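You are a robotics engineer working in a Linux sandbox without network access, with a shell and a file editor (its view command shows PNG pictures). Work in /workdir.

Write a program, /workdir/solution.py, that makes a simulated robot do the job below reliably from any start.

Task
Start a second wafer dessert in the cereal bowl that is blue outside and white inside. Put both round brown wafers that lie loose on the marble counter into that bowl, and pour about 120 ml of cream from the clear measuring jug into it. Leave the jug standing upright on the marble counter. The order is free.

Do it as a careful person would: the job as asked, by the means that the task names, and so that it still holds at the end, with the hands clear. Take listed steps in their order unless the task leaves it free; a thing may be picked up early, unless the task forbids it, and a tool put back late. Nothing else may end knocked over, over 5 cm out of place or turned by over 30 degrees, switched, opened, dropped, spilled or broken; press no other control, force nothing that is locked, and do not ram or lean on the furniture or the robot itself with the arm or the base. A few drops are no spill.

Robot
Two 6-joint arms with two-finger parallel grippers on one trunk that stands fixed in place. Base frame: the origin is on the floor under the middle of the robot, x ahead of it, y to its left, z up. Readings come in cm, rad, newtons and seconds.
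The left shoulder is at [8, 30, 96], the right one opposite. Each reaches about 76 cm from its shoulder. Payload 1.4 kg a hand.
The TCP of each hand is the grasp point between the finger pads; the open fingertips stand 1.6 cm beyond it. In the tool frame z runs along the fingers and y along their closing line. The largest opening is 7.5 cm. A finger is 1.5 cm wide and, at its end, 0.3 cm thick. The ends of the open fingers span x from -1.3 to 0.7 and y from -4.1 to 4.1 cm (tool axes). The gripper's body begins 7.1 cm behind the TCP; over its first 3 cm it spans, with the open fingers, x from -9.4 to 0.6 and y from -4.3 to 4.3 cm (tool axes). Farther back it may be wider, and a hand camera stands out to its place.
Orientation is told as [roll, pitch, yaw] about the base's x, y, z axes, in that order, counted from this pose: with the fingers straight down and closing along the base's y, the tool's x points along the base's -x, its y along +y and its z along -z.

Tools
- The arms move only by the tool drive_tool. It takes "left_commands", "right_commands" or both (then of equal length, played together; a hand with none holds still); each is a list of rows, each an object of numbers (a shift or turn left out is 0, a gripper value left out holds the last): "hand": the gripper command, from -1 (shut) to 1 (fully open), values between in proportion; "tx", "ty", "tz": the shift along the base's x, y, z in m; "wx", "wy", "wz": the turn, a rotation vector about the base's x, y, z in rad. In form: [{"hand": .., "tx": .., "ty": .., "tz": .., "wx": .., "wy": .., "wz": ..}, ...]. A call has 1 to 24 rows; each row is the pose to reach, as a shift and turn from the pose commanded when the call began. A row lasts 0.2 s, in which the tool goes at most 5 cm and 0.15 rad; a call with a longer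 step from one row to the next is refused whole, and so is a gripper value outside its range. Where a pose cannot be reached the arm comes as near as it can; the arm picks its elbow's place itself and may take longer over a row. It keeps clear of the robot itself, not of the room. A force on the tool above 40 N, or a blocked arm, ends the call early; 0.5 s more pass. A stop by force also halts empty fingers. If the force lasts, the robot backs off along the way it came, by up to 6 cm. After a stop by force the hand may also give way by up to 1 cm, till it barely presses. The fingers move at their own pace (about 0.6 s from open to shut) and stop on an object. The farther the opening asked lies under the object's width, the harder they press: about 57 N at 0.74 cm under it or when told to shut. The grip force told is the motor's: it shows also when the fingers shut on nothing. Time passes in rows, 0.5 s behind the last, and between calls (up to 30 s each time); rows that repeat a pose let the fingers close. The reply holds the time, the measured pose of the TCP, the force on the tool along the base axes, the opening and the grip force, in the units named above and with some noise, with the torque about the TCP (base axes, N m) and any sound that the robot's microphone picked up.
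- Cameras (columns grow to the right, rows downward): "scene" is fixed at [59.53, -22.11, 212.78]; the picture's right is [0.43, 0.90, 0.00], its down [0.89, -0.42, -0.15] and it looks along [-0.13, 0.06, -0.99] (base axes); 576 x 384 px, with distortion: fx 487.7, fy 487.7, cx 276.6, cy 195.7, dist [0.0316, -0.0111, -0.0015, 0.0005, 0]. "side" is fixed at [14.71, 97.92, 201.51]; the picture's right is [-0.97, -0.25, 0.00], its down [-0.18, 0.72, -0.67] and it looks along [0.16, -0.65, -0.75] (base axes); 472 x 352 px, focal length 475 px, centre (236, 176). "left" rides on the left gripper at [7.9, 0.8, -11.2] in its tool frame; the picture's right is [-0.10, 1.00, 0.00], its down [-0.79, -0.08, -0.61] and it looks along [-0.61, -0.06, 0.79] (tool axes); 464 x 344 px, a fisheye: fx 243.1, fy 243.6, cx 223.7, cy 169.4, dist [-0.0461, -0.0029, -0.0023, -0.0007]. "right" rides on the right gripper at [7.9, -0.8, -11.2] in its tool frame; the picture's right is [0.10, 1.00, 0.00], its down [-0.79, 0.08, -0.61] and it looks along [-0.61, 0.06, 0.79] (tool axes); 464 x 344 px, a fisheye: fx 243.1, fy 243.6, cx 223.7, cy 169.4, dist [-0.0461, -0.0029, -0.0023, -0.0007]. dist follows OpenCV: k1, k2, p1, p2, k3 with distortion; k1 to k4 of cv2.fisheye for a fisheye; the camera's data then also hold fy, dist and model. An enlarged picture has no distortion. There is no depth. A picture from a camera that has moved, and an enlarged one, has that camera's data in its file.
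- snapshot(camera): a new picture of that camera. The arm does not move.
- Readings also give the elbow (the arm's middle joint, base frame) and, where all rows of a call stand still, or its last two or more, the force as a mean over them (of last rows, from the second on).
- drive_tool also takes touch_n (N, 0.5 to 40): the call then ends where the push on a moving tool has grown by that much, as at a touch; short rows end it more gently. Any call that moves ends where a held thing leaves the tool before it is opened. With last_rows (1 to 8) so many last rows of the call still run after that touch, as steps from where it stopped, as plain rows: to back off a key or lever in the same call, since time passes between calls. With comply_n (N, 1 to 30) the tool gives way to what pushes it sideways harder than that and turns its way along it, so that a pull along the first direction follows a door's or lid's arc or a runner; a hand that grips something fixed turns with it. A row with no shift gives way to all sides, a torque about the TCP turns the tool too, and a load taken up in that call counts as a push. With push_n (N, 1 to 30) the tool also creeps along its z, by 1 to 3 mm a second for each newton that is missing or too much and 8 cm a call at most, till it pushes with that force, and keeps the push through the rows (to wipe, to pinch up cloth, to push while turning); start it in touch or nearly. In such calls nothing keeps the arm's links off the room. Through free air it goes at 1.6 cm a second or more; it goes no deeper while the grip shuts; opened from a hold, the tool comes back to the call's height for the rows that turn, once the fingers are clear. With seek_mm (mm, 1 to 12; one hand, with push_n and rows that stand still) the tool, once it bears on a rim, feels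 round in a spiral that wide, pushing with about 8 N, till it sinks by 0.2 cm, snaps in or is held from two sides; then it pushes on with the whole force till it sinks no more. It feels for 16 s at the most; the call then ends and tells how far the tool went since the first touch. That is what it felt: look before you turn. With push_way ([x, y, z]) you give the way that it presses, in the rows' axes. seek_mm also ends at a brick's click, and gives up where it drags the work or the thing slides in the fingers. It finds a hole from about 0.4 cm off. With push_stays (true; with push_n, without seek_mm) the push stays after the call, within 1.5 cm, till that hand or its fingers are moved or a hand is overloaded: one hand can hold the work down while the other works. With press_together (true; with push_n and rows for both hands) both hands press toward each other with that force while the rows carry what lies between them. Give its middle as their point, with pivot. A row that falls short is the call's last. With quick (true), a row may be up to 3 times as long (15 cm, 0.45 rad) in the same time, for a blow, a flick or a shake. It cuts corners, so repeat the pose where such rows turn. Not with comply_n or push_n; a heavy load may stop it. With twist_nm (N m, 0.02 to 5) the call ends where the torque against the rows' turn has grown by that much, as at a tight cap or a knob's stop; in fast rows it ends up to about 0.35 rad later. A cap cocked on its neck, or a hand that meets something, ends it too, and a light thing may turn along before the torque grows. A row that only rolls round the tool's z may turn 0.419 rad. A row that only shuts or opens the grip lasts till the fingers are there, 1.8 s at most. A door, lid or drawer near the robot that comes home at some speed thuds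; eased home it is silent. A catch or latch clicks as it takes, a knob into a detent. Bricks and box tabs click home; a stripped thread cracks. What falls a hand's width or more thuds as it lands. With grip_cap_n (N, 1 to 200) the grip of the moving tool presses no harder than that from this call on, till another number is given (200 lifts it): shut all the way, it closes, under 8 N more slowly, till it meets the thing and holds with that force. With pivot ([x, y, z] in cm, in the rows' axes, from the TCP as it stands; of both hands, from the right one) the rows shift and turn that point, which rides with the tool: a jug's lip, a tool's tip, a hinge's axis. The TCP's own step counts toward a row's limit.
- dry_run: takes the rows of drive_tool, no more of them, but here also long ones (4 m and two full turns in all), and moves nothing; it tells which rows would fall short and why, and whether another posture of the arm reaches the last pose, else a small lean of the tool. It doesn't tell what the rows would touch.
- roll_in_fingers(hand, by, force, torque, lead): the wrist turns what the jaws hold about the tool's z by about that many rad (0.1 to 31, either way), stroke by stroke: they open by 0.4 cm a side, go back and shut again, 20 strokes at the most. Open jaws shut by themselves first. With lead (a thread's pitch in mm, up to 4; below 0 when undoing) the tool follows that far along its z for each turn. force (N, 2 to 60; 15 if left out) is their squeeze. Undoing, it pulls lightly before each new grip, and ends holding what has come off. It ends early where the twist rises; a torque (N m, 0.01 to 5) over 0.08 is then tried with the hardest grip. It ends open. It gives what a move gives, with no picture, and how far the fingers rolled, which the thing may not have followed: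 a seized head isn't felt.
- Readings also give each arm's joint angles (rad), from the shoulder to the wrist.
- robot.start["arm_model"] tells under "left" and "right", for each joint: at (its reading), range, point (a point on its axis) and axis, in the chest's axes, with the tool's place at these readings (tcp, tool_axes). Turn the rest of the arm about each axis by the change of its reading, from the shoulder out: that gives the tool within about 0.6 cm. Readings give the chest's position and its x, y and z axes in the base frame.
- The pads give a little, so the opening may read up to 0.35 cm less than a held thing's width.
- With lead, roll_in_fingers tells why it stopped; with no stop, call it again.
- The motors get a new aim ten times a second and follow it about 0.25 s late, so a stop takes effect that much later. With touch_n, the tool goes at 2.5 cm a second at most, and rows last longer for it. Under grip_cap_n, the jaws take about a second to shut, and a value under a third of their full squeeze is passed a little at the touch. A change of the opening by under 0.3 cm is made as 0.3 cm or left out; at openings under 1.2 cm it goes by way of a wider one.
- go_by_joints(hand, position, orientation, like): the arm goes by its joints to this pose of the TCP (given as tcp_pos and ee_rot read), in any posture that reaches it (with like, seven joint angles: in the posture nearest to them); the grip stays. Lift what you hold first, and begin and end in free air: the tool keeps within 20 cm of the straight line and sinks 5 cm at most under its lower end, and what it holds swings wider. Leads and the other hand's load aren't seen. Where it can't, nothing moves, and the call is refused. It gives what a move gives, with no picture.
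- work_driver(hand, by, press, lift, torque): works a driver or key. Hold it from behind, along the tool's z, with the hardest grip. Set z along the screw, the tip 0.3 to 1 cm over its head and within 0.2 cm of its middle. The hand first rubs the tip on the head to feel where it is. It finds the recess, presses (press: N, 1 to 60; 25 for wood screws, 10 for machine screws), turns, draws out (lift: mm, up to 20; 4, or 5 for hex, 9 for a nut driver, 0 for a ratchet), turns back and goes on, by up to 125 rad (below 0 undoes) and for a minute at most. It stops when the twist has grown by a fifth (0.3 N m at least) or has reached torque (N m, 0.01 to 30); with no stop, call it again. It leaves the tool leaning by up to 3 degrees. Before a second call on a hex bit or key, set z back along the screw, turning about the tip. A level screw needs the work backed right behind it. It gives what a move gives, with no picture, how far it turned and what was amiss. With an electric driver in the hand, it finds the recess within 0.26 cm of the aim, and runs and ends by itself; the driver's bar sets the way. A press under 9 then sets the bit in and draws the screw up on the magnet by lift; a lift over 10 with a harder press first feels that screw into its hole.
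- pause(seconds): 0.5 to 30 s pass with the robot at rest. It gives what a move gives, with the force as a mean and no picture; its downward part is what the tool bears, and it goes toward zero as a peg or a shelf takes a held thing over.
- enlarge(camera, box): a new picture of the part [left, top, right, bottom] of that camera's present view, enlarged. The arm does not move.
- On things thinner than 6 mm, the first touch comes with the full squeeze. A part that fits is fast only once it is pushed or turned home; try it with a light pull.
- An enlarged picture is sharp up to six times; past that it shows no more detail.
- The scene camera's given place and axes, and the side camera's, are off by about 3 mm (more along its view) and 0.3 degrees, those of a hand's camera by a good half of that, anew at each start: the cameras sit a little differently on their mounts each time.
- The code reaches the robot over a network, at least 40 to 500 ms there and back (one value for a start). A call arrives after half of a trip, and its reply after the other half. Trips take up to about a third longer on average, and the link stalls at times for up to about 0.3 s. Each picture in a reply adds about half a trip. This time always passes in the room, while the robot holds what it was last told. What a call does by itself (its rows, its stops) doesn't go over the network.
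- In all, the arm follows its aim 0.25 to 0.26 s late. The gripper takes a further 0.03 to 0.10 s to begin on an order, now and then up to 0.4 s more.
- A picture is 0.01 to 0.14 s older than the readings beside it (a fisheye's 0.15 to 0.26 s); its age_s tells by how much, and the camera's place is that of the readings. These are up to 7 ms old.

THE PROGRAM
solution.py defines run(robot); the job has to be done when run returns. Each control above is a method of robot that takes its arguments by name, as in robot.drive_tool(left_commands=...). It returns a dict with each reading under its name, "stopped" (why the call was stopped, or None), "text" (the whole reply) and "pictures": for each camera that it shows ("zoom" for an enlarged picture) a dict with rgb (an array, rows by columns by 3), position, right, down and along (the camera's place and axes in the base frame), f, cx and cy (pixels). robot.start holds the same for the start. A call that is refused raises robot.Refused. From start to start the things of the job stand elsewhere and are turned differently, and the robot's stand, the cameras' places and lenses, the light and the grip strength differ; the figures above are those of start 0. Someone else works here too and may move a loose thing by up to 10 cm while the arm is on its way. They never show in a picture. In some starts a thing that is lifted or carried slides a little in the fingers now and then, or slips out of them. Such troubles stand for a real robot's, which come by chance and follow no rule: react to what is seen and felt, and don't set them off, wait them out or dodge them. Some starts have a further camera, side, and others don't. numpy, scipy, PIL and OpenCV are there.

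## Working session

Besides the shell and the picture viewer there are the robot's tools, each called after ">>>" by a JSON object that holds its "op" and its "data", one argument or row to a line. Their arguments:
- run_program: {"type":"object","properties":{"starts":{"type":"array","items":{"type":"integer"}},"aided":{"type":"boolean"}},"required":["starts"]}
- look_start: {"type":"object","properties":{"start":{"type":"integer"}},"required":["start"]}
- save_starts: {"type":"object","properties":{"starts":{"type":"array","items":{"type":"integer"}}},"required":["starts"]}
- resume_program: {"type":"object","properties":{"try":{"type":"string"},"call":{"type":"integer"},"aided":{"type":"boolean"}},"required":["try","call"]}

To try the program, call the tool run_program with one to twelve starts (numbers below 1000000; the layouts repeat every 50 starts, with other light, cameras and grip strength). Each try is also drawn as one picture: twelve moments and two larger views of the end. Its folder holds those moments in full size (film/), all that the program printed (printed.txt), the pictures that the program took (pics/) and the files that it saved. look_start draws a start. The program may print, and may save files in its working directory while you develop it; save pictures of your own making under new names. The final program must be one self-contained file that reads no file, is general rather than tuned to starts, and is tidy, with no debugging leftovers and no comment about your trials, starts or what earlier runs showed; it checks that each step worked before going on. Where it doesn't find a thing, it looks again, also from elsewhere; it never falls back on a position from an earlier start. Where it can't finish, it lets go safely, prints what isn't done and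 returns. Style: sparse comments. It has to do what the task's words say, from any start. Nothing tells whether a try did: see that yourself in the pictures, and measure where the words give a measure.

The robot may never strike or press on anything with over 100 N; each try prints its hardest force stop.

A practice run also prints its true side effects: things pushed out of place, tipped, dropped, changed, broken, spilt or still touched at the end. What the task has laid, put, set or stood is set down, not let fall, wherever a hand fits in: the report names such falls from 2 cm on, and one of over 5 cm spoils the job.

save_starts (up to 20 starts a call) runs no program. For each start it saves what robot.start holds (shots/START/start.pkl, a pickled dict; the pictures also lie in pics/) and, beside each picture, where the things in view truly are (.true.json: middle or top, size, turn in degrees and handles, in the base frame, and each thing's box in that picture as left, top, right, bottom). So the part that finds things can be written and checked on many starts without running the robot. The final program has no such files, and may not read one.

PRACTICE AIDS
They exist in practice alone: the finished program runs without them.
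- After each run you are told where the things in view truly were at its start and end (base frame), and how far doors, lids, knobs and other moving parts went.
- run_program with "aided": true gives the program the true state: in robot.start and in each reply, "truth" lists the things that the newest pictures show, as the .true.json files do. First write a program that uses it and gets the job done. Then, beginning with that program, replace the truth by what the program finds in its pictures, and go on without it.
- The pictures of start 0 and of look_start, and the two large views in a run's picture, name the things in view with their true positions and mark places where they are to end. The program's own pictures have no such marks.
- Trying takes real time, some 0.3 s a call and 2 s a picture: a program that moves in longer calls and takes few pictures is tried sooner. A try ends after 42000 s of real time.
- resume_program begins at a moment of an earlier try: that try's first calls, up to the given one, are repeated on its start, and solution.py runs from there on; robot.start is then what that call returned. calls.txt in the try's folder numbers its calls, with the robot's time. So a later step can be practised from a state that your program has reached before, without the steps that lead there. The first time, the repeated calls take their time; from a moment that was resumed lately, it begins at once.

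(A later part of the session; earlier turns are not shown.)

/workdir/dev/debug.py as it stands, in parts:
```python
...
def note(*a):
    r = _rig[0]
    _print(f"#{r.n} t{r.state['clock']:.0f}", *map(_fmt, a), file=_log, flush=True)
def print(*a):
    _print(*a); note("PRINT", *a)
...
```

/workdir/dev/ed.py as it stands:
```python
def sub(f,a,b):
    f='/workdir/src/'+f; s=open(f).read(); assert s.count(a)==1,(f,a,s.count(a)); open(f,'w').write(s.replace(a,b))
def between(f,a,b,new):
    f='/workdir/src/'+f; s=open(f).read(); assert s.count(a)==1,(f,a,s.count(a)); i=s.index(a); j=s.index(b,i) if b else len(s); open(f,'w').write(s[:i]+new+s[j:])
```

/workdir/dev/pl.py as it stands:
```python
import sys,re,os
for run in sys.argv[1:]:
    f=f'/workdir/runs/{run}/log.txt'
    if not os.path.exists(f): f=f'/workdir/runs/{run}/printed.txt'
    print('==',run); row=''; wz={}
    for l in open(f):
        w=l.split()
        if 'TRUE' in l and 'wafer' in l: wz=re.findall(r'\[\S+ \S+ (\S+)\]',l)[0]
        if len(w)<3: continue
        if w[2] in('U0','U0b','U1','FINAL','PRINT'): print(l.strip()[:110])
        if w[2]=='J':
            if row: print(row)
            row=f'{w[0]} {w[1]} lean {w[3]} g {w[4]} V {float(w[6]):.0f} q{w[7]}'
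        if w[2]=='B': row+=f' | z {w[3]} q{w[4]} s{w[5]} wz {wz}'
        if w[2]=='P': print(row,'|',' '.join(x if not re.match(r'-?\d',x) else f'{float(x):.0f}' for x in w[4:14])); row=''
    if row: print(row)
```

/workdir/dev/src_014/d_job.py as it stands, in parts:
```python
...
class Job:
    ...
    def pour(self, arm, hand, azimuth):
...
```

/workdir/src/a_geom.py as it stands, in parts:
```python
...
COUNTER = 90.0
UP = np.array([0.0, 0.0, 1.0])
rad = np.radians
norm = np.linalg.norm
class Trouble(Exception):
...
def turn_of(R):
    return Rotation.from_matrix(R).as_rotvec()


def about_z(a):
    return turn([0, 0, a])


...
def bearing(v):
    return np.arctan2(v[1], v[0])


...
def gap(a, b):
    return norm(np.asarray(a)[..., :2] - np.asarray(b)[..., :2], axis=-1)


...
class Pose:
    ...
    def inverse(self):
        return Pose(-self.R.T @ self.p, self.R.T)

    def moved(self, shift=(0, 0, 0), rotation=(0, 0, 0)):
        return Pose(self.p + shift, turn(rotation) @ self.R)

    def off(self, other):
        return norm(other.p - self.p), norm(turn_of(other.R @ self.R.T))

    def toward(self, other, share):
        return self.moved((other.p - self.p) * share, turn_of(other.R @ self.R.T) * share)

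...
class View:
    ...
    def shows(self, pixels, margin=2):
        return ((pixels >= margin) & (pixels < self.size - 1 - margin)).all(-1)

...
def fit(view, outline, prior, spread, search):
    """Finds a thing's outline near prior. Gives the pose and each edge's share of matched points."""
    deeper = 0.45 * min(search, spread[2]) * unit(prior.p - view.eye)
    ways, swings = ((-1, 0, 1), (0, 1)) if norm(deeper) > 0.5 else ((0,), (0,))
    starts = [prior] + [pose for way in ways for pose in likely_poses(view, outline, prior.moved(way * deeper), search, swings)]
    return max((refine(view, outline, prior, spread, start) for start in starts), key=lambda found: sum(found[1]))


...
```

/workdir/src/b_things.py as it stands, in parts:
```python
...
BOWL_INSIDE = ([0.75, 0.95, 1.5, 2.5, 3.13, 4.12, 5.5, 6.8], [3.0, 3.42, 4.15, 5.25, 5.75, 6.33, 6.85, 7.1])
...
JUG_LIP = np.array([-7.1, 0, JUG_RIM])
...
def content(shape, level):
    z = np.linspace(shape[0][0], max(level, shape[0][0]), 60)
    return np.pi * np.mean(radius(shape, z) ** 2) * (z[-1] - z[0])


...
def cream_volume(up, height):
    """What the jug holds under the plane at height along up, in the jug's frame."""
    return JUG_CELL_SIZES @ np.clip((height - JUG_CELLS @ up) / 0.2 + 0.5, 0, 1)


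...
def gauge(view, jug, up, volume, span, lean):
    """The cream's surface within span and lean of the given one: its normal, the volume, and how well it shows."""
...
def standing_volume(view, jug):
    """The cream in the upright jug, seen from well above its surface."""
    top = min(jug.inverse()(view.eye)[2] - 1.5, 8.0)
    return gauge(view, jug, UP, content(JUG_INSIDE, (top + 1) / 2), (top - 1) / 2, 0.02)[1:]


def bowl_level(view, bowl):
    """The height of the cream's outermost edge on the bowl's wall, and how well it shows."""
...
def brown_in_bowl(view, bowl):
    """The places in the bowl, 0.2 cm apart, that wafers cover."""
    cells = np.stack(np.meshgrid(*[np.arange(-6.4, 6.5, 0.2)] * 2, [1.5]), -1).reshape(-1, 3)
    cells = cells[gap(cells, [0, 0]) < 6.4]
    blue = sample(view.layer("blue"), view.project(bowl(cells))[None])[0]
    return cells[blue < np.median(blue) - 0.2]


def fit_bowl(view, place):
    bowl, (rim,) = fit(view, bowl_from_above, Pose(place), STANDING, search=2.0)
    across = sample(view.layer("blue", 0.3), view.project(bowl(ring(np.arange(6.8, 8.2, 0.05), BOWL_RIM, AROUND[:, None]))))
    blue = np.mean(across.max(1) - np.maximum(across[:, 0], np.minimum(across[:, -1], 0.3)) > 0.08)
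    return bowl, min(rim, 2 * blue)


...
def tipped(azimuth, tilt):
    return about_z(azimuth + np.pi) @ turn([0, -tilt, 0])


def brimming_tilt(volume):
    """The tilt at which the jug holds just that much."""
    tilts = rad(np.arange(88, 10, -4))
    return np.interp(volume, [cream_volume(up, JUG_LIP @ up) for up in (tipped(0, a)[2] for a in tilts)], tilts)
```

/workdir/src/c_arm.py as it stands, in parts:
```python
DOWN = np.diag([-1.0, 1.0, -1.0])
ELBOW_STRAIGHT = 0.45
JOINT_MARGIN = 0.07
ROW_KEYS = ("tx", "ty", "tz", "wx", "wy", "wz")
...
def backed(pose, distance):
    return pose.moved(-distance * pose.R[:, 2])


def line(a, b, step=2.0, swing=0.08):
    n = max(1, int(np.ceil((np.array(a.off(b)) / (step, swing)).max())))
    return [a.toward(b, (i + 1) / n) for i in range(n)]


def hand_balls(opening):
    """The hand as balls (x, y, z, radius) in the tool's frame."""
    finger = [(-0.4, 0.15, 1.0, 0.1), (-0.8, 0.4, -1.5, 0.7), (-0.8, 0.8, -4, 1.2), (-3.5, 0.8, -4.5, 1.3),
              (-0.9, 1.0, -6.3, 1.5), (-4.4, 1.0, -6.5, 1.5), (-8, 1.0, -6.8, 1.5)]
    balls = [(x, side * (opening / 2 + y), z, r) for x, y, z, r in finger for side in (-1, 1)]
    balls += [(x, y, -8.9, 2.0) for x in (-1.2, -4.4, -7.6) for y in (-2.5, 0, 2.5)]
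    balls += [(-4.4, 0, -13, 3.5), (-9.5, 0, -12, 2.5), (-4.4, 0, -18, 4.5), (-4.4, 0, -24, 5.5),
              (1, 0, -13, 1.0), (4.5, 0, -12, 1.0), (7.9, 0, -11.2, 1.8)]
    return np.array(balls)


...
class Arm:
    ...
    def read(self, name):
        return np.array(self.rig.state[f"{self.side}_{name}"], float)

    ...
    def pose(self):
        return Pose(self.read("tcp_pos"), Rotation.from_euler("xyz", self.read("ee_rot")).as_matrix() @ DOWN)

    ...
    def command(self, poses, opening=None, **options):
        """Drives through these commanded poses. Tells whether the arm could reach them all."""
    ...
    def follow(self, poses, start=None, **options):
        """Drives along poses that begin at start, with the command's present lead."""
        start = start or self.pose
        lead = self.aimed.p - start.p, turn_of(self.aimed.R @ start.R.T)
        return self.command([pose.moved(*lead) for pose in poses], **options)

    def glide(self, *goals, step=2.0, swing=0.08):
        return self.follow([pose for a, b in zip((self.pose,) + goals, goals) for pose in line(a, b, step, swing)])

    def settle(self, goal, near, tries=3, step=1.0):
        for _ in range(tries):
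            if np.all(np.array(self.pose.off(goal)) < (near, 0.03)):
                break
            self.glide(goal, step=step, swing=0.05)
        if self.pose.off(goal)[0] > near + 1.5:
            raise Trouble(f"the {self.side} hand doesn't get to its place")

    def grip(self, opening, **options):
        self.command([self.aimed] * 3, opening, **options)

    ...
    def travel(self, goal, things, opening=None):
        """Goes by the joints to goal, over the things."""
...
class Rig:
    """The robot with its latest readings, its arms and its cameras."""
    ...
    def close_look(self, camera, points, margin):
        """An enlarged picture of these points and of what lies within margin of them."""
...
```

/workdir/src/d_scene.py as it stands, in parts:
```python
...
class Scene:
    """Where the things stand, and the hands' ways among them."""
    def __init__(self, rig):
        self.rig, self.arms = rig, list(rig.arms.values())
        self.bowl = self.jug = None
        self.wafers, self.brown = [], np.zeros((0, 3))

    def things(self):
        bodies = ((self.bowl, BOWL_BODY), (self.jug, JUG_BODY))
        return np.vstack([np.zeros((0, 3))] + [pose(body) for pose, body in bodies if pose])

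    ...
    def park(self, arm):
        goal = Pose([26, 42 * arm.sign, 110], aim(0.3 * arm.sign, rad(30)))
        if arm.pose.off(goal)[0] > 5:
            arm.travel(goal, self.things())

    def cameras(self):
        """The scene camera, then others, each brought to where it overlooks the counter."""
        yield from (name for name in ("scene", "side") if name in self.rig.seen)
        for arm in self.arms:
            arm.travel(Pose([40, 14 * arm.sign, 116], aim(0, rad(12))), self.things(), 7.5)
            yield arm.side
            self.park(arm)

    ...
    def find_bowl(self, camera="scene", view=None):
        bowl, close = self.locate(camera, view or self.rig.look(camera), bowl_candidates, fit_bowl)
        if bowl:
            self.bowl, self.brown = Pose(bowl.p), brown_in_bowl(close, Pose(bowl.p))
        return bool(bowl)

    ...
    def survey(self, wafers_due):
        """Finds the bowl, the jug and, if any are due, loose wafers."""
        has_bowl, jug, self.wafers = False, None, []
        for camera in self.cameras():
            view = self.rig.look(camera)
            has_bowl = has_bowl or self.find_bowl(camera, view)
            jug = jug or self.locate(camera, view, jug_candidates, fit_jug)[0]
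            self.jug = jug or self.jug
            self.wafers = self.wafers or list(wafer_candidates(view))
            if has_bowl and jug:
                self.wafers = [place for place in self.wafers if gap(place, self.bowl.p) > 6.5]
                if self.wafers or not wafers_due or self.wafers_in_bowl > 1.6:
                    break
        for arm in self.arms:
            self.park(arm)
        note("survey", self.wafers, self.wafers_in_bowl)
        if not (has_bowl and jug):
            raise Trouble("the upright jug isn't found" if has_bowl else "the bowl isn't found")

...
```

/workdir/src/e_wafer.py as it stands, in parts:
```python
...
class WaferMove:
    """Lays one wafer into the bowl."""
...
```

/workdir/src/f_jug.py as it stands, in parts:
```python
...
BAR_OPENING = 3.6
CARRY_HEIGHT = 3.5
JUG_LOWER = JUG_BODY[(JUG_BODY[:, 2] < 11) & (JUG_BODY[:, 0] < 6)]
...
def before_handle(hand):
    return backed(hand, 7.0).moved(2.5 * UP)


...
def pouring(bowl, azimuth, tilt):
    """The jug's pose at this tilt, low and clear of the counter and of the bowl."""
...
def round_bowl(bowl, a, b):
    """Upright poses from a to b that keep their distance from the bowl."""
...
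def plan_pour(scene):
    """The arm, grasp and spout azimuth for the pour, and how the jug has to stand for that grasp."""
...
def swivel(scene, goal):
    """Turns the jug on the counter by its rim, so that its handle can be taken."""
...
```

```bash
cd /workdir; cat > src/g_pour.py <<'E'


PORTION = 120
LOAD_SAG = np.array([0, -0.06, 0])
ONSET = rad(4)


class Pour:
    """Takes the jug by its handle, pours from it and stands it back.

    The soft wrist leans more than it reads. That sag, about the jug's heading, is taken from the cream's surface.
    """

    def __init__(self, scene, arm, hand, azimuth, poured):
        self.scene, self.rig, self.arm, self.hand, self.azimuth = scene, scene.rig, arm, hand, azimuth
        self.before = self.metered = self.by_level = poured
        self.grip, self.sag, self.bowl_shows = hand.inverse(), np.zeros(3), True
        self.stand = self.offset = self.slack = self.volume = None

    @staticmethod
    def frame(jug):
        return about_z(bearing(jug.R[:, 1]) - np.pi / 2)

    @property
    def jug(self):
        tool = self.arm.pose
        return tool.moved(rotation=self.frame(tool * self.grip) @ self.sag) * self.grip

    @property
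    def bowl(self):
        return self.scene.bowl.p + self.offset

    def tool(self, jug):
        return (jug * self.grip.inverse()).moved(rotation=-self.frame(jug) @ self.sag)

    def level(self, up, gain=1.0):
        """Corrects the sag by the true upward way in the jug's frame."""
        self.sag = self.sag + gain * np.cross(self.jug.R @ up, UP) @ self.frame(self.jug)

    def held(self):
        return 0.6 < self.arm.width < 1.5

    def check_hold(self, goal):
        if not self.held():
            raise Trouble("the jug has slipped out")
        if np.any(np.array(self.arm.pose.off(goal)) > (4.0, 0.2)):
            raise Trouble("the jug doesn't follow its way")

    def go(self, jugs, swing=0.04):
        for i in range(0, len(jugs), 4):
            stops = [self.tool(jug) for jug in jugs[i:i + 4]]
            self.arm.glide(*stops, step=1.0, swing=swing)
            note("go", self.arm.pose.p - stops[-1].p, np.degrees(turn_of(self.arm.pose.R @ stops[-1].R.T)), self.arm.width, self.arm.lead)
            self.check_hold(stops[-1])

    def sight(self, expected, search):
        jug, shares, view = self.scene.sight(self.arm, jug_from_aside, expected, [2, 2, 2, 0.07, 0.07, 0.06], search)
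        if np.mean(shares[:3]) < 0.4:
            raise Trouble("the jug isn't where it was seen")
        return jug, view

    def take(self):
        arm, hand = self.arm, self.hand
        arm.settle(self.scene.jug * before_handle(hand), 0.9)
        jug, view = self.sight(self.scene.jug, 3.0)
        self.volume, sure = standing_volume(view, jug)
        note("U0", self.volume, sure)
        if sure < 0.08:
            raise Trouble("the cream in the jug doesn't show")
        arm.settle(jug * backed(hand, 4.2), 0.3)
        jug, _ = self.sight(jug, 1.0)
        for back in (3.0, 1.5, 0):
            arm.settle(jug * backed(hand, back), 0.35, tries=2, step=0.7)
            note("approach", back, jug.inverse()(arm.pose.p) - backed(hand, back).p)
        self.grip = arm.pose.inverse() * self.sight(jug, 1.0)[0]
        self.level(UP)
        self.stand, self.slack = self.jug, (arm.lead, self.sag)
        self.offset = self.stand.p - self.scene.jug.p
        arm.grip(0, grip_cap_n=200)
        note("bar", arm.width, arm.read("finger_force"), "offset", self.offset, "sag", np.degrees(self.sag))
        if not self.held() or not self.check_grip() or norm(self.grip.inverse().p - hand.p) > 1.5:
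            raise Trouble("the jug's handle isn't held well")

    def check_grip(self):
        """Measures how the jug sits in the fingers. Gives the view, or None if the jug doesn't show well."""
        jug = self.arm.pose * self.grip
        view = self.rig.close_look(self.arm.side, jug(JUG_LOWER), 1)
        for search in (0.8, 2.5):
            found, shares = fit(view, jug_in_hand, jug, [1, 1, 1, 0.06, 0.06, 0.06], search)
            note("grip", (found.inverse() * self.arm.pose).p, np.degrees(turn_of(found.R.T @ jug.R)), np.array(shares))
            if np.mean(shares[:3]) > 0.5:
                self.grip = self.arm.pose.inverse() * found
                return view

    def check_bowl(self):
        before = self.scene.bowl
        self.scene.find_bowl()
        if gap(before.p, self.scene.bowl.p) > 1.5:
            raise Trouble("the bowl has been moved")

    def lift(self):
        self.sag = self.sag + LOAD_SAG
        goal = self.stand.moved(CARRY_HEIGHT * UP)
        for _ in range(8):
            self.go([self.jug.toward(goal, 0.8)])
            if self.jug.p[2] > goal.p[2] - 1.0:
                return
        raise Trouble("the jug doesn't come off the counter")

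    def read_jug(self, volume, span, lean, gain):
        """What the tilted jug holds, by the hand camera."""
        view = self.check_grip()
        if not view:
            return np.nan
        up, volume, sure = gauge(view, self.arm.pose * self.grip, self.jug.R[2], volume, span, lean)
        note("J", np.degrees(self.jug.lean), np.degrees(np.arccos(up[2])), np.degrees(up[1]), volume, sure)
        if sure < 0.08:
            return np.nan
        self.level(up, gain)
        return volume

    def read_bowl(self):
        """What the bowl holds, by the scene camera, as long as the arm doesn't hide it."""
        if not self.bowl_shows:
            return np.nan
        view = self.rig.close_look("scene", self.scene.bowl.p + 4 * UP, 8.5)
        bowl, share = fit_bowl(view, self.scene.bowl.p)
        if share < 0.3 or gap(bowl.p, self.scene.bowl.p) > 1.5:
            self.bowl_shows = False
            self.check_bowl()
            return np.nan
        level, sure = bowl_level(view, bowl)
        note("B", level, sure, share, bowl.p)
        return content(BOWL_INSIDE, level + 0.1) * (level > 1.05) if sure > 0.09 else np.nan

    def tilt_by(self, step):
        tilt = self.jug.lean
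        if step > rad(2):
            return self.go([pouring(self.bowl, self.azimuth, tilt + share * step) for share in np.linspace(0, 1, 5)[1:]])
        now, then = (self.tool(pouring(self.bowl, self.azimuth, a)) for a in (tilt, tilt + step))
        start = self.arm.pose.toward(now, 0.7)
        self.arm.follow(line(start, then, 0.3, 0.012), start)
        self.check_hold(then)

    def meter(self):
        """Tilts the jug by small steps till the portion is in the bowl."""
        brim = brimming_tilt(self.volume)
        limit = brimming_tilt(self.volume + self.before - PORTION) + ONSET + rad(5)
        self.go([pouring(self.bowl, self.azimuth, tilt) for tilt in np.linspace(0, brim - rad(9), 17)[1:]])
        self.read_jug(self.volume - 12, 0.2, 0.1, 1.0)
        dry, history, rate = [], [], 0.0
        for _ in range(70):
            wanted = np.interp(PORTION - self.metered, [15, 60], [3.5, 7.0])
            self.tilt_by(max(0.5 * (brim + rad(1) - self.jug.lean), rad(np.clip(0.085 * (2 * wanted - rate), 0, 0.9))))
            left = self.read_jug(self.volume - 12 + self.before - self.metered, 0.6, 0.03, 0.3)
            if left > 0 and self.jug.lean < brim + rad(1.5):
                dry.append(left)
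            by_jug = self.before + 0.88 * (np.median(dry or [self.volume - 12]) - left)
            up = tipped(0, self.jug.lean - ONSET)[2]
            by_tilt = self.before + max(0, self.volume - cream_volume(up, JUG_LIP @ up))
            # The first of these that the others bear out counts.
            guesses = [self.read_bowl(), by_jug, by_tilt]
            middle = np.nanmedian(guesses)
            history.append((self.rig.state["clock"], next((v for v in guesses if abs(v - middle) < 28), middle)))
            if len(history) > 3:
                times, amounts = np.transpose(history[-4:])
                rate, self.metered = np.polyfit(times - times[-1], amounts, 1)
                rate, self.by_level = np.clip(rate, 0, 15), np.nan
            note("P", np.degrees(self.jug.lean), "B", guesses[0], "J", by_jug, "T", by_tilt, "=", self.metered, "rate", rate, "lip", self.jug(JUG_LIP) - self.bowl, "sag", np.degrees(self.sag))
            if self.metered + 0.7 * rate > PORTION or self.jug.lean > limit:
                break

    def right_jug(self):
        if self.jug.lean > 0.2:
            self.go([pouring(self.bowl, self.azimuth, tilt) for tilt in np.arange(0, self.jug.lean - 0.05, 0.07)[::-1]], 0.075)

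    def carry_back(self):
        ahead, aside, _ = self.stand.p - self.bowl
        clear = np.sqrt(max(14.0 ** 2 - ahead ** 2, aside ** 2))
        goal = self.stand.moved([0, np.copysign(clear, aside) - aside, CARRY_HEIGHT])
        self.check_grip()
        self.go(round_bowl(self.bowl, self.jug.moved((goal.p - self.jug.p)[2] * UP), goal))

    def lower(self):
        self.check_grip()
        place = Pose([*self.jug.p[:2], self.stand.p[2]], self.frame(self.jug))
        self.go([place.moved(1.5 * UP)])
        lead, self.sag = self.slack
        goal = self.tool(place)
        self.arm.command(line(self.arm.aimed, goal.moved(*lead), 0.5, 0.02))
        for _ in range(3):
            note("down", self.arm.pose.p - goal.p, np.degrees(turn_of(self.arm.pose.R @ goal.R.T)))
            if self.arm.pose.p[2] > goal.p[2] + 0.3:
                self.arm.glide(goal, step=0.4, swing=0.02)

    def put_back(self):
        for stage in (self.right_jug, self.carry_back, self.lower):
            for _ in range(3):
                try:
                    if self.held():
                        stage()
                    break
                except Trouble as trouble:
                    print(f"While the jug is put back, {trouble}.")

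    def let_go(self):
        jug = self.arm.pose * self.grip
        self.arm.grip(BAR_OPENING)
        self.arm.glide(backed(self.arm.pose, 4), jug * before_handle(self.hand), step=1.0)
        return jug

    def run(self):
        self.arm.travel(self.scene.jug * before_handle(self.hand), self.scene.things(), BAR_OPENING)
        lifted = False
        try:
            self.take()
            self.check_bowl()
            lifted = True
            self.lift()
            self.check_grip()
            self.go(round_bowl(self.bowl, self.stand.moved(CARRY_HEIGHT * UP), pouring(self.bowl, self.azimuth, 0)))
            self.check_grip()
            self.check_bowl()
            self.meter()
        finally:
            if lifted:
                self.put_back()
            jug = self.let_go()
        jug, view = self.sight(jug, 2.0)
        volume, sure = standing_volume(view, jug)
        note("U1", volume, sure, "POURED", self.volume - volume)
        if sure > 0.08:
            self.by_level = self.before + self.volume - volume
E
cat > src/h_job.py <<'E'


class Job:
    def __init__(self, robot):
        self.scene = Scene(Rig(robot))
        self.laid, self.pour = 0, None
        self.wafer_tries, self.pour_tries = 8, 10

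    @property
    def poured(self):
        """The middle one of what was metered, what the jug has lost and what the bowl shows."""
        return np.nanmedian([self.pour.metered, self.pour.by_level, self.scene.cream]) if self.pour else 0.0

    def raise_hands(self):
        for arm in self.scene.arms:
            clear = arm.pose.moved([-3, 0, 0])
            arm.glide(clear, clear.moved(max(0, COUNTER + 10 - clear.p[2]) * UP), step=3.0)

    def step(self):
        """Does the next thing that is due. Tells whether there was one."""
        scene = self.scene
        scene.survey(wafers_due=self.laid < 2 and self.wafer_tries > 0)
        note("state", self.laid, self.poured, [self.pour.metered, self.pour.by_level, scene.cream] if self.pour else "")
        if self.wafer_tries > 0 and scene.wafers and (self.laid < 2 or scene.wafers_in_bowl < 1.6):
            self.wafer_tries -= 1
            WaferMove(scene, scene.wafers[self.wafer_tries % len(scene.wafers) - 1]).run()
            self.laid += 1
        elif self.pour_tries > 0 and self.poured < PORTION - 13:
            if self.wafer_tries > 0:
                self.laid = max(self.laid, round(scene.wafers_in_bowl))
            self.wafer_tries, self.pour_tries = 0, self.pour_tries - 1
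            arm, hand, azimuth, stand = plan_pour(scene)
            if max(stand.off(scene.jug)) > 0.01:
                swivel(scene, stand)
            else:
                self.pour = Pour(scene, arm, hand, azimuth, self.poured)
                self.pour.run()
        else:
            return False
        return True

    def work(self):
        self.raise_hands()
        last, repeats = None, 0
        while repeats < 5:
            try:
                if not self.step():
                    break
            except Trouble as trouble:
                print(f"A step failed: {trouble}.")
                last, repeats = str(trouble), repeats + 1 if str(trouble) == last else 0
        self.report(jug_seen=repeats < 5)

    def report(self, jug_seen):
        if self.laid < 2:
            print(f"Not done: only {self.laid} of the two wafers got into the bowl.")
        if abs(self.poured - PORTION) > 20:
            print(f"Not done: the bowl holds about {self.poured:.0f} ml of cream.")
        if not jug_seen:
            print("Not confirmed: that the jug stands upright on the counter.")


def run(robot):
    Job(robot).work()
E
cd dev; python3 - <<'E'
from ed import *
f='f_jug.py'
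sub(f,'''    return backed(hand, 7.0).moved(2.5 * UP)
''','''    """Far enough back and up for the hand's camera to look down on the cream."""
    back = backed(hand, 7.0)
    return back.moved((11.0 - back(HAND_CAMERA)[2]) * UP)
''')
f='c_arm.py'
sub(f,'''ELBOW_STRAIGHT = 0.45
''','''HAND_CAMERA = (7.9, 0, -11.2)
ELBOW_STRAIGHT = 0.45
''')
sub(f,'(7.9, 0, -11.2, 1.8)','(*HAND_CAMERA, 1.8)')
f='d_scene.py'
sub(f,'''        self.wafers, self.brown = [], np.zeros((0, 3))
''','''        self.wafers, self.brown, self.cream = [], np.zeros((0, 3)), np.nan
''')
sub(f,'''            self.bowl, self.brown = Pose(bowl.p), brown_in_bowl(close, Pose(bowl.p))
''','''            self.bowl = Pose(bowl.p)
            self.brown, (level, sure) = brown_in_bowl(close, self.bowl), bowl_level(close, self.bowl)
            # Cream at rest climbs the wall a little.
            self.cream = content(BOWL_INSIDE, level - 0.26) if sure > 0.2 else np.nan
            note("calm", level, sure)
''')
sub(f,'''        has_bowl, jug, self.wafers = False, None, []
''','''        for arm in self.arms:
            self.park(arm)
        has_bowl, jug, self.wafers = False, None, []
''')
E
python3 - <<'E'
s=open('/workdir/dev/debug.py').read()
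s=s.replace('''if not _re.match(r"\\s*(clock|left_|right_|chest|truth|\\[)", l)]''','''if not _re.match(r"\\s*(clock|left_|right_|chest|truth|\\[|\\w+ joints allow)", l)]''')
open('/workdir/dev/debug.py','w').write(s)
E
grep -n odd debug.py; python3 p3.py 2>&1 | cut -c1-200; sh build.sh
```

```text
24:        odd = [l for l in r["text"].splitlines() if not _re.match(r"\s*(clock|left_|right_|chest|truth|\[|\w+ joints allow)", l)]
26:        if r["stopped"] or len(odd) > 1 or (odd and len(odd[0]) > 40): note("TEXT", rows, "stopped" if r["stopped"] else "", " | ".join(odd)[:400])
0 y6: l az-20 p20->50 2,-2 h0.9; r az20 p20->50 2,1 h0.9; [r p51 -34/-34 dy0] POUR r p62 b90 6s
1 y-8: l az-40 p20->50 2,-1 h0.9; r az0 p20->45 2,1 h0.8; [r p42 -28/-28 dy0] POUR r p62 b85 6s
2 y-95: l az-50 p15->25 -1,1 h0.4; r az10 p15->25 -1,-1 h0.4; POUR r p62 b95 4s
3 y134: l az-20 p20->30 -2,1 h0.4; r az40 p15->50 2,2 h1.0; [r p42 164/164 dy0] POUR l p62 b65 5s
4 y159: l az-30 p25->50 2,-1 h0.8; l az-40 p30->50 2,-1 h1.1; [r p51 179/179 dy0] POUR l p70 b70 5s
5 y158: l az-50 p20->25 -2,0 h0.4; r az-20 p15->25 -0,-2 h0.4; [r p51 -152/-152 dy0] POUR r p62 b95 7s
6 y77: l az-10 p20->55 2,-1 h1.0; l az-50 p25->55 2,-1 h1.1; [r p60 118/-173 dy0] [r p60 -172/-172 dy0] POUR l p62 b60 8s
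7 y28: l az-10 p20->50 2,-1 h0.9; l az-60 p25->50 2,-1 h1.1; [r p60 101/-172 dy2] [r p60 172/-159 dy0] [r p60 -158/-158 dy0] POUR l p70 b70 10s
8 y-22: l az-30 p25->50 2,-2 h0.8; l az-70 p20->50 2,1 h0.9; [r p42 -42/-42 dy0] POUR r p62 b95 6s
9 y35: l az-20 p30->25 -2,0 h0.4; r az70 p25->50 2,2 h0.8; [r p51 -35/-35 dy0] POUR r p62 b100 6s
10 y17: l az-20 p25->50 2,-2 h0.8; l az-20 p20->50 2,1 h0.9; [l p60 -13/-13 dy0] POUR r p62 b95 6s
11 y148: l az-20 p20->50 2,-2 h0.9; r az10 p25->50 2,2 h0.8; [r p60 -142/-142 dy0] POUR r p62 b90 7s
12 y89: l az-30 p15->50 2,-2 h1.0; r az10 p20->50 2,2 h0.9; [r p60 164/-151 dy0] [r p51 -146/-146 dy0] POUR r p62 b90 9s
13 y-104: l az-50 p20->30 -2,1 h0.4; r az30 p20->30 -1,-2 h0.4; POUR r p62 b95 5s
14 y-176: l az-10 p51->55 2,-1 h0.4; l az-60 p35->55 2,-1 h1.1; [r p60 -136/-136 dy0] POUR r p70 b105 6s
15 y-179: l az-60 p20->50 2,-2 h0.9; r az30 p15->50 2,2 h1.0; [r p51 -149/-149 dy0] POUR r p62 b85 7s
16 y47: l az-20 p35->65 2,-1 h3.0; r az10 p25->65 2,1 h3.0; [r p60 -43/-43 dy0] POUR r p70 b95 6s
17 y146: l az-40 p25->50 2,-2 h0.8; r az0 p20->50 2,2 h0.9; [r p60 -144/-144 dy0] POUR r p62 b90 7s
18 y-55: l az-30 p25->50 2,-1 h0.8; l az0 p30->50 2,-1 h1.1; [r p60 -68/-145 dy0] [r p60 -138/-138 dy0] POUR l p70 b70 8s
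19 y-174: l az-40 p20->50 2,-2 h0.9; r az0 p20->50 2,2 h0.9; POUR l p62 b60 5s
20 y-81: l az-30 p20->50 2,-2 h0.9; r az10 p20->50 2,1 h0.9; POUR r p62 b90 4s
21 y-143: l az-30 p20->30 -2,0 h0.4; r az10 p25->50 2,2 h0.8; POUR r p62 b95 4s
22 y-124: l az-20 p20->50 2,-2 h0.9; r az-30 p15->25 -2,-0 h0.4; POUR r p62 b85 5s
23 y134: l az-10 p20->30 -2,1 h0.4; r az0 p20->50 2,2 h0.9; [r p42 174/174 dy0] POUR l p70 b70 7s
24 y-9: l az-30 p15->50 2,-2 h1.0; r az0 p20->50 2,1 h0.9; [r p51 -29/-29 dy0] POUR r p62 b90 8s
25 y39: l az-50 p20->50 2,-2 h0.9; r az-10 p15->25 -2,-1 h0.4; [r p60 -41/-41 dy0] POUR r p62 b90 7s
26 y-102: l az-10 p20->50 2,-2 h0.9; r az10 p15->30 -2,-1 h0.6; POUR r p62 b90 5s
27 y101: l az-40 p25->50 2,-2 h0.8; r az0 p20->50 2,1 h0.9; [r p60 -177/-149 dy0] [r p51 -146/-147 dy0] POUR r p62 b90 9s
28 y169: l az-10 p35->25 -2,0 h0.4; r az70 p25->50 2,2 h0.8; [r p51 -161/-161 dy0] POUR l p62 b80 6s
29 y173: l az-10 p45->60 2,-1 h1.4; l az-50 p30->60 2,-1 h1.4; [r p60 -137/-137 dy0] POUR r p70 b95 7s
30 y-71: l az-30 p20->50 2,-2 h0.9; r az0 p15->50 2,2 h1.0; POUR r p62 b90 4s
31 y-113: l az-20 p30->50 2,-2 h0.7; r az0 p20->50 2,2 h0.9; POUR r p62 b90 4s
32 y170: l az-30 p15->25 -2,0 h0.4; l az-60 p20->50 2,-2 h0.9; POUR l p70 b85 4s
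33 y82: l az-40 p35->25 -2,0 h0.4; r az0 p20->50 2,2 h0.9; [r p60 110/-168 dy0] [r p60 -171/-171 dy0] POUR l p70 b80 8s
34 y138: l az-30 p25->25 -2,1 h0.4; r az0 p15->30 -1,-2 h0.6; [r p60 -152/-152 dy0] POUR r p62 b95 6s
35 y-118: l az-10 p20->30 -2,1 h0.4; r az20 p15->50 2,2 h1.0; POUR r p62 b90 3s
36 y179: l az-30 p20->25 -2,0 h0.4; r az50 p15->50 2,2 h1.0; [r p51 -151/-151 dy0] POUR r p62 b95 7s
37 y-23: l az-50 p20->50 2,-2 h0.9; r az30 p15->50 2,2 h1.0; [r p42 -43/-43 dy0] POUR r p62 b85 7s
38 y82: l az-30 p25->50 2,-2 h0.8; r az10 p20->50 2,1 h0.9; [r p60 -25/-38 dy0] [r p51 -35/-35 dy0] POUR r p62 b90 7s
39 y-25: l az-30 p25->55 2,-1 h0.9; r az30 p20->55 2,1 h1.0; [r p60 -55/-55 dy0] POUR r p62 b90 5s
1428 solution.py
```

>>> {"op": "run_program", "data": {
  "starts": [1,4,7,16],
  "aided": true
}}

```text
start 1: the program ran to its end; ended at 261 s after 209 calls; force stops 0; side effects: none; picture: runs/017_start1/film.png
truly, at the start (base frame, cm): vanilla wafer middle [49.2, 8.6, 90.4], turned 92.0 degrees; cereal bowl middle [58.5, -6.4, 93.4], turned -94.0 degrees; vanilla wafer middle [46.8, -11.4, 90.4], turned -87.0 degrees; measuring jug middle [47.2, -23.2, 97.2], turned -8.0 degrees; counter front top [51.0, -10.0, 90.0], turned -90.0 degrees; top utensil unit drawer middle [62.3, 48.0, 78.0], slid to 0.0 (shut 0.0, open 47.5); kitchen scale tare button middle [59.8, 54.9, 91.9], slid to -0.0 (shut 0.0, open 0.2); right dish cupboard door middle [42.4, -36.9, 51.1], turned to 0.0 degrees (shut 0.0, open 108.0); second utensil unit drawer middle [62.3, 48.0, 63.6], slid to 0.0 (shut 0.0, open 47.5)
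truly, at the end (base frame, cm): vanilla wafer middle [60.3, -7.1, 93.0], turned 100.0 degrees; cereal bowl middle [58.5, -6.4, 93.4], turned -94.0 degrees; vanilla wafer middle [56.0, -3.2, 92.7], turned 15.0 degrees; measuring jug middle [47.4, -23.5, 97.2], turned -29.0 degrees; counter front top [51.0, -10.0, 90.0], turned -90.0 degrees; kitchen scale tare button middle [59.8, 54.9, 91.9], slid to -0.0 (shut 0.0, open 0.2)
truly, parts that move: top utensil unit drawer slides from 0 (shut) to 475 (open) mm: 0 at the start, 0 to 0 on the way, 0 at the end; kitchen scale tare button slides from 0 (shut) to 2 (open) mm: -0 at the start, -0 to -0 on the way, -0 at the end; right dish cupboard door turns from 0 (shut) to 108 (open) degrees: 0 at the start, 0 to 0 on the way, 0 at the end; second utensil unit drawer slides from 0 (shut) to 475 (open) mm: 0 at the start, 0 to 0 on the way, 0 at the end; left dish cupboard door turns from 0 (shut) to 108 (open) degrees: 0 at the start, 0 to 0 on the way, 0 at the end; stand mixer beater turns from 0 (shut) to 180 (open) degrees: 0 at the start, 0 to 0 on the way, 0 at the end
A step failed: the right hand was stopped (stopped in row 2 (right hand): the held thing left the tool; the commanded pose is now the measured one).

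start 4: the program ran to its end; ended at 288 s after 217 calls; force stops 0; side effects: none; picture: runs/017_start4/film.png
truly, at the start (base frame, cm): vanilla wafer middle [57.2, 23.7, 90.4], turned 112.0 degrees; cereal bowl middle [66.7, 10.6, 93.4], turned 171.0 degrees; vanilla wafer middle [54.4, 3.5, 90.4], turned -171.0 degrees; measuring jug middle [56.4, -17.6, 97.2], turned 159.0 degrees; counter front top [61.0, 5.0, 90.0], turned -90.0 degrees; right dish cupboard door middle [52.4, -21.9, 51.1], turned to 0.0 degrees (shut 0.0, open 108.0); left dish cupboard door middle [52.4, 17.9, 51.1], turned to 0.0 degrees (shut 0.0, open 108.0)
truly, at the end (base frame, cm): vanilla wafer middle [69.7, 11.5, 93.0], turned 97.0 degrees; cereal bowl middle [66.7, 10.6, 93.4], turned 171.0 degrees; vanilla wafer middle [68.6, 14.0, 93.0], turned -159.0 degrees; measuring jug middle [56.3, -18.1, 97.2], turned 177.0 degrees; counter front top [61.0, 5.0, 90.0], turned -90.0 degrees
truly, parts that move: right dish cupboard door turns from 0 (shut) to 108 (open) degrees: 0 at the start, 0 to 0 on the way, 0 at the end; left dish cupboard door turns from 0 (shut) to 108 (open) degrees: 0 at the start, 0 to 0 on the way, 0 at the end; top utensil unit drawer slides from 0 (shut) to 475 (open) mm: 0 at the start, 0 to 0 on the way, 0 at the end; stand mixer beater turns from 0 (shut) to 180 (open) degrees: 0 at the start, 0 to 0 on the way, 0 at the end
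A step failed: the left hand was stopped (stopped in row 3 (left hand): the held thing left the tool; the commanded pose is now the measured one).

start 7: the program ran to its end; ended at 675 s after 441 calls; force stops 0; side effects: none; picture: runs/017_start7/film.png
truly, at the start (base frame, cm): vanilla wafer middle [54.5, 23.3, 90.4], turned -16.0 degrees; cereal bowl middle [66.4, 9.4, 93.4], turned 79.0 degrees; vanilla wafer middle [50.7, 6.5, 90.4], turned -9.0 degrees; measuring jug middle [62.2, -18.9, 97.2], turned 28.0 degrees; counter front top [61.0, 5.0, 90.0], turned -90.0 degrees; right dish cupboard door middle [52.4, -21.9, 51.1], turned to 0.0 degrees (shut 0.0, open 108.0); left dish cupboard door middle [52.4, 17.9, 51.1], turned to 0.0 degrees (shut 0.0, open 108.0)
truly, at the end (base frame, cm): vanilla wafer middle [67.2, 7.6, 91.6], turned -15.0 degrees; cereal bowl middle [66.5, 9.5, 93.4], turned 79.0 degrees; vanilla wafer middle [68.4, 8.9, 91.2], turned 28.0 degrees; measuring jug middle [54.5, -17.5, 97.2], turned -157.0 degrees; counter front top [61.0, 5.0, 90.0], turned -90.0 degrees
truly, parts that move: right dish cupboard door turns from 0 (shut) to 108 (open) degrees: 0 at the start, 0 to 0 on the way, 0 at the end; left dish cupboard door turns from 0 (shut) to 108 (open) degrees: 0 at the start, 0 to 0 on the way, 0 at the end; stand mixer beater turns from 0 (shut) to 180 (open) degrees: 0 at the start, 0 to 0 on the way, 0 at the end; stand mixer head turns from 0 (shut) to 50 (open) degrees: -0 at the start, -0 to -0 on the way, -0 at the end
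A step failed: the left hand was stopped (stopped in row 1 (left hand): the arm was blocked; the commanded pose is now the measured one).
A step failed: the left hand was stopped (stopped in row 9 (left hand): the arm was blocked; the commanded pose is now the measured one).
While the jug is put back, the left hand was stopped (stopped in row 8 (left hand): the arm was blocked; the commanded pose is now the measured one).
A step failed: the left hand was stopped (stopped in row 3 (left hand): the arm was blocked; the commanded pose is now the measured one).
A step failed: the left hand was stopped (stopped in row 2 (left hand): the arm was blocked; the commanded pose is now the measured one).
While the jug is put back, the left hand was stopped (stopped in row 8 (left hand): the arm was blocked; the commanded pose is now the measured one).
A step failed: the left hand was stopped (stopped in row 8 (left hand): the arm was blocked; the commanded pose is now the measured one).
A step failed: the left hand was stopped (stopped in row 9 (left hand): the arm was blocked; the commanded pose is now the measured one).
A step failed: the left hand was stopped (stopped in row 2 (left hand): the arm was blocked; the commanded pose is now the measured one).
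A step failed: the left hand was stopped (stopped in row 7 (left hand): the arm was blocked; the commanded pose is now the measured one).
Not done: the bowl holds about 0 ml of cream.

start 16: the program ran to its end; ended at 336 s after 249 calls; force stops 0; side effects: none; picture: runs/017_start16/film.png
truly, at the start (base frame, cm): vanilla wafer middle [63.1, 21.9, 90.4], turned -151.0 degrees; cereal bowl middle [68.1, -0.3, 93.4], turned -104.0 degrees; vanilla wafer middle [52.1, -6.5, 90.4], turned 48.0 degrees; measuring jug middle [58.7, -26.8, 97.2], turned 47.0 degrees; counter front top [61.0, -5.0, 90.0], turned -90.0 degrees; top utensil unit drawer middle [72.3, 53.0, 78.0], slid to 0.0 (shut 0.0, open 47.5); kitchen scale tare button middle [69.8, 59.9, 91.9], slid to -0.0 (shut 0.0, open 0.2); right dish cupboard door middle [52.4, -31.9, 51.1], turned to 0.0 degrees (shut 0.0, open 108.0)
truly, at the end (base frame, cm): vanilla wafer middle [69.4, -0.4, 93.0], turned -144.0 degrees; cereal bowl middle [67.9, -0.3, 93.4], turned -100.0 degrees; vanilla wafer middle [66.7, -1.2, 93.0], turned 27.0 degrees; measuring jug middle [60.3, -29.7, 97.2], turned -48.0 degrees; counter front top [61.0, -5.0, 90.0], turned -90.0 degrees
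truly, parts that move: top utensil unit drawer slides from 0 (shut) to 475 (open) mm: 0 at the start, 0 to 0 on the way, 0 at the end; kitchen scale tare button slides from 0 (shut) to 2 (open) mm: -0 at the start, -0 to -0 on the way, -0 at the end; right dish cupboard door turns from 0 (shut) to 108 (open) degrees: 0 at the start, 0 to 0 on the way, 0 at the end; left dish cupboard door turns from 0 (shut) to 108 (open) degrees: 0 at the start, 0 to 0 on the way, 0 at the end; second utensil unit drawer slides from 0 (shut) to 475 (open) mm: 0 at the start, 0 to 0 on the way, 0 at the end; stand mixer beater turns from 0 (shut) to 180 (open) degrees: 0 at the start, 0 to 0 on the way, 0 at the end; stand mixer head turns from 0 (shut) to 50 (open) degrees: -0 at the start, -0 to -0 on the way, -0 at the end
A step failed: the wafer isn't held.
A step failed: the left hand was stopped (stopped in row 1 (left hand): the held thing left the tool; the commanded pose is now the measured one).
```

```bash
cd /workdir; python3 dev/pl.py 017_start1 017_start4 017_start16; grep -h 'state\|calm' runs/017_start{1,4,16}/log.txt | awk '{print}' | cut -c1-100 | grep -A1 -B1 'state 2 [1-9]'
```

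```text
== 017_start1
#32 t47 PRINT A step failed: the right hand was stopped (stopped in row 2 (right hand): the held thing left th
#96 t144 U0 412.26 0.30
#127 t185 lean 43.24 g 40.76 V 398 q0.23
#129 t187 lean 46.74 g 46.68 V 406 q0.13 | z 0.92 q0.26 s0.92 wz 91.20 | B 0 J 0 T 0 = 0 rate 0
#132 t189 lean 49.63 g 51.02 V 411 q0.15 | z 0.92 q0.26 s0.93 wz 91.20 | B 0 J -3 T 0 = 0 rate 0
#135 t191 lean 51.89 g 51.93 V 402 q0.17 | z 0.92 q0.27 s0.88 wz 91.20 | B 0 J 3 T 0 = 0 rate 0
#138 t193 lean 52.67 g 52.38 V 395 q0.17 | z 0.92 q0.26 s0.89 wz 91.20 | B 0 J 8 T 0 = 0 rate 0
#141 t195 lean 53.19 g 52.59 V 388 q0.17 | z 0.92 q0.27 s0.89 wz 91.20 | B 0 J 12 T 0 = 0 rate 0
#144 t197 lean 53.97 g 52.78 V 378 q0.18 | z 0.92 q0.27 s0.86 wz 91.20 | B 0 J 18 T 0 = 0 rate 0
#147 t199 lean 54.59 g 53.61 V 377 q0.17 | z 0.90 q0.28 s0.88 wz 91.20 | B 0 J 18 T 0 = 0 rate 0
#150 t201 lean 55.12 g 54.89 V 379 q0.17 | z 0.92 q0.31 s0.88 wz 91.20 | B 0 J 18 T 0 = 0 rate 0
#153 t203 lean 56.29 g 55.75 V 363 q0.17 | z 0.96 q0.27 s0.88 wz 91.20 | B 0 J 31 T 0 = 0 rate 0
#156 t205 lean 56.58 g 56.14 V 355 q0.21 | z 1.28 q0.36 s0.86 wz 91.20 | B 25 J 39 T 6 = 17 rate 4
#159 t207 lean 57.29 g 56.26 V 335 q0.17 | z 1.54 q0.43 s0.85 wz 91.30 | B 39 J 56 T 18 = 37 rate 7
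#162 t209 lean 57.36 g 56.70 V 322 q0.19 | z 1.70 q0.42 s0.85 wz 91.90 | B 49 J 67 T 23 = 53 rate 8
#165 t211 lean 57.59 g 57.37 V 315 q0.19 | z 1.92 q0.51 s0.88 wz 92.00 | B 63 J 73 T 31 = 63 rate 6
#168 t212 lean 57.86 g 57.09 V 300 q0.18 | z 2.10 q0.53 s0.89 wz 92.10 | B 77 J 87 T 34 = 75 rate 7
#171 t214 lean 58.13 g 57.67 V 293 q0.17 | z 2.20 q0.49 s0.86 wz 92.20 | B 84 J 92 T 42 = 86 rate 7
#174 t216 lean 58.04 g 57.86 V 288 q0.18 | z 2.28 q0.54 s0.89 wz 92.30 | B 91 J 97 T 42 = 92 rate 5
#177 t218 lean 58.14 g 58.04 V 282 q0.17 | z 2.34 q0.52 s0.88 wz 92.30 | B 96 J 103 T 45 = 97 rate 4
#180 t220 lean 58.90 g 59.02 V 279 q0.14 | z 2.42 q0.50 s0.90 wz 92.30 | B 103 J 105 T 65 = 102 rate 3
#183 t222 lean 59.68 g 58.77 V 261 q0.17 | z 2.50 q0.61 s0.89 wz 91.20 | B 110 J 121 T 75 = 109 rate 4
#186 t223 lean 59.31 g 59.33 V 259 q0.20 | z 2.62 q0.52 s0.89 wz 92.60 | B 121 J 122 T 73 = 119 rate 5
#205 t254 U1 285.40 0.25 POURED 126.86
== 017_start4
#21 t32 PRINT A step failed: the left hand was stopped (stopped in row 3 (left hand): the held thing left the 
#104 t165 U0 365.57 0.27
#135 t208 lean 45.43 g 43.03 V 359 q0.20
#137 t210 lean 49.38 g 48.99 V 353 q0.17 | z 0.90 q0.25 s0.71 wz 92.00 | B 0 J 0 T 0 = 0 rate 0
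#140 t213 lean 52.11 g 51.42 V 354 q0.18 | z 0.90 q0.22 s0.68 wz 92.00 | B 0 J -0 T 0 = 0 rate 0
#143 t215 lean 53.38 g 52.32 V 343 q0.19 | z 0.90 q0.20 s0.68 wz 92.00 | B 0 J 9 T 0 = 0 rate 0
#146 t217 lean 54.44 g 54.00 V 345 q0.20 | z 0.90 q0.20 s0.65 wz 92.00 | B 0 J 4 T 0 = 0 rate 0
#149 t219 lean 55.32 g 54.59 V 340 q0.23 | z 0.90 q0.19 s0.62 wz 92.00 | B 0 J 4 T 0 = 0 rate 0
#152 t220 lean 55.94 g 55.39 V 341 q0.20 | z 0.90 q0.18 s0.64 wz 92.00 | B 0 J 3 T 0 = 0 rate 0
#155 t222 lean 57.06 g 55.66 V 333 q0.22 | z 0.92 q0.15 s0.62 wz 92.00 | B 0 J 10 T 0 = 0 rate 0
#158 t224 lean 56.98 g 56.40 V 325 q0.21 | z 0.90 q0.15 s0.61 wz 92.00 | B 0 J 17 T 0 = 0 rate 0
#161 t226 lean 57.90 g 57.43 V 311 q0.23 | z 1.18 q0.16 s0.60 wz 92.00 | B 20 J 29 T 0 = 14 rate 3
#164 t228 lean 58.32 g 57.79 V 294 q0.21 | z 1.52 q0.24 s0.60 wz 92.00 | B 38 J 44 T 0 = 34 rate 7
#167 t230 lean 59.27 g 58.71 V 285 q0.21 | z 1.80 q0.25 s0.58 wz 92.00 | B 55 J 52 T 22 = 55 rate 10
#170 t231 lean 59.16 g 58.19 V 267 q0.19 | z 1.96 q0.16 s0.58 wz 92.20 | B 66 J 68 T 16 = 68 rate 9
#173 t233 lean 59.35 g 58.36 V 256 q0.19 | z 2.14 q0.22 s0.57 wz 92.40 | B 80 J 78 T 21 = 80 rate 8
#176 t235 lean 59.37 g 58.70 V 247 q0.19 | z 2.26 q0.22 s0.58 wz 92.50 | B 89 J 86 T 23 = 90 rate 7
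#179 t237 lean 59.39 g 59.44 V 246 q0.21 | z 2.28 q0.24 s0.58 wz 92.50 | B 91 J 87 T 29 = 94 rate 5
#182 t238 lean 59.79 g 59.26 V 236 q0.18 | z 2.38 q0.23 s0.58 wz 92.70 | B 99 J 96 T 34 = 99 rate 4
#185 t240 lean 60.00 g 59.63 V 232 q0.19 | z 2.50 q0.24 s0.58 wz 92.70 | B 110 J 99 T 39 = 108 rate 4
#188 t242 lean 60.51 g 59.93 V 223 q0.20 | z 2.50 q0.27 s0.57 wz 92.80 | B 110 J 107 T 50 = 113 rate 4
#191 t244 lean 60.29 g 59.59 V 219 q0.18 | z 2.58 q0.22 s0.57 wz 92.90 | B 117 J 111 T 44 = 117 rate 3
#194 t245 lean 60.77 g 60.45 V 212 q0.19 | z 2.66 q0.23 s0.56 wz 92.90 | B 124 J 117 T 57 = 123 rate 3
#212 t278 U1 239.36 0.28 POURED 126.21
== 017_start16
#36 t52 PRINT A step failed: the wafer isn't held.
#65 t102 PRINT A step failed: the left hand was stopped (stopped in row 1 (left hand): the held thing left the
#135 t213 U0 300.83 0.22
#165 t254 lean 48.04 g 43.20 V 292 q0.19
#167 t256 lean 50.34 g 50.43 V 278 q0.17 | z 0.92 q0.36 s0.99 wz 91.20 | B 0 J 0 T 0 = 0 rate 0
#170 t259 lean 54.61 g 55.11 V 279 q0.16 | z 0.92 q0.36 s0.94 wz 91.20 | B 0 J -1 T 0 = 0 rate 0
#173 t261 lean 56.16 g 56.28 V 273 q0.17 | z 0.92 q0.35 s0.90 wz 91.20 | B 0 J 4 T 0 = 0 rate 0
#176 t264 lean 57.10 g 55.94 V 276 q0.15 | z 0.92 q0.34 s0.90 wz 91.20 | B 0 J 1 T 0 = 0 rate 0
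#179 t266 lean 57.45 g 57.18 V 272 q0.14 | z 0.92 q0.34 s0.90 wz 91.20 | B 0 J 3 T 0 = 0 rate 0
#182 t268 lean 58.38 g 57.23 V 270 q0.16 | z 0.90 q0.35 s0.90 wz 91.20 | B 0 J 4 T 0 = 0 rate 0
#185 t270 lean 59.17 g 58.28 V 270 q0.17 | z 0.90 q0.33 s0.90 wz 91.20 | B 0 J 4 T 0 = 0 rate 0
#188 t273 lean 59.74 g 59.15 V 269 q0.16 | z 0.90 q0.31 s0.90 wz 91.20 | B 0 J 5 T 0 = 0 rate 0
#191 t275 lean 60.65 g 59.79 V 261 q0.15 | z 1.04 q0.41 s0.88 wz 91.20 | B 0 J 11 T 0 = 0 rate 0
#194 t277 lean 61.37 g 60.45 V 241 q0.16 | z 1.28 q0.42 s0.90 wz 91.20 | B 25 J 30 T 2 = 18 rate 3
#197 t279 lean 61.92 g 61.34 V 229 q0.16 | z 1.54 q0.48 s0.92 wz 91.20 | B 39 J 40 T 16 = 37 rate 6
#200 t282 lean 62.44 g 61.96 V 217 q0.17 | z 1.74 q0.55 s0.89 wz 91.20 | B 51 J 51 T 28 = 54 rate 8
#203 t284 lean 62.75 g 62.26 V 205 q0.17 | z 1.94 q0.48 s0.90 wz 91.20 | B 65 J 61 T 34 = 65 rate 6
#206 t286 lean 62.98 g 62.54 V 193 q0.18 | z 2.12 q0.54 s0.90 wz 91.20 | B 78 J 71 T 39 = 78 rate 6
#209 t288 lean 63.08 g 62.90 V 187 q0.16 | z 2.22 q0.50 s0.90 wz 91.20 | B 86 J 77 T 43 = 88 rate 6
#212 t290 lean 63.39 g 63.67 V 181 q0.16 | z 2.26 q0.54 s0.92 wz 91.20 | B 89 J 83 T 52 = 92 rate 4
#215 t292 lean 64.07 g 64.83 V 174 q0.16 | z 2.34 q0.52 s0.86 wz 91.20 | B 96 J 88 T 69 = 96 rate 3
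#218 t294 lean 64.32 g 63.87 V 169 q0.15 | z 2.44 q0.51 s0.92 wz 91.20 | B 104 J 93 T 66 = 103 rate 3
#221 t296 lean 64.71 g 64.68 V 161 q0.13 | z 2.46 q0.56 s0.92 wz 91.20 | B 106 J 99 T 77 = 108 rate 3
#224 t298 lean 65.06 g 63.87 V 152 q0.14 | z 2.54 q0.53 s0.90 wz 91.20 | B 113 J 108 T 77 = 113 rate 3
#227 t300 lean 65.17 g 64.30 V 144 q0.13 | z 2.56 q0.54 s0.88 wz 91.20 | B 115 J 114 T 81 = 116 rate 2
#230 t302 lean 65.25 g 64.32 V 143 q0.16 | z 2.72 q0.49 s0.89 wz 91.20 | B 130 J 116 T 82 = 127 rate 3
#245 t328 U1 168.37 0.28 POURED 132.46
#208 t258 calm 3.02 0.59
#209 t258 state 2 124.40 [119.39 126.86 124.40]
#6 t8 calm 5.18 0.16
--
#216 t285 calm 3.04 0.35
#217 t285 state 2 126.21 [122.91 126.21 126.28]
#6 t8 calm 0.90 0.31
--
#248 t333 calm 3.06 0.51
#249 t333 state 2 128.16 [126.97 132.46 128.16]
```

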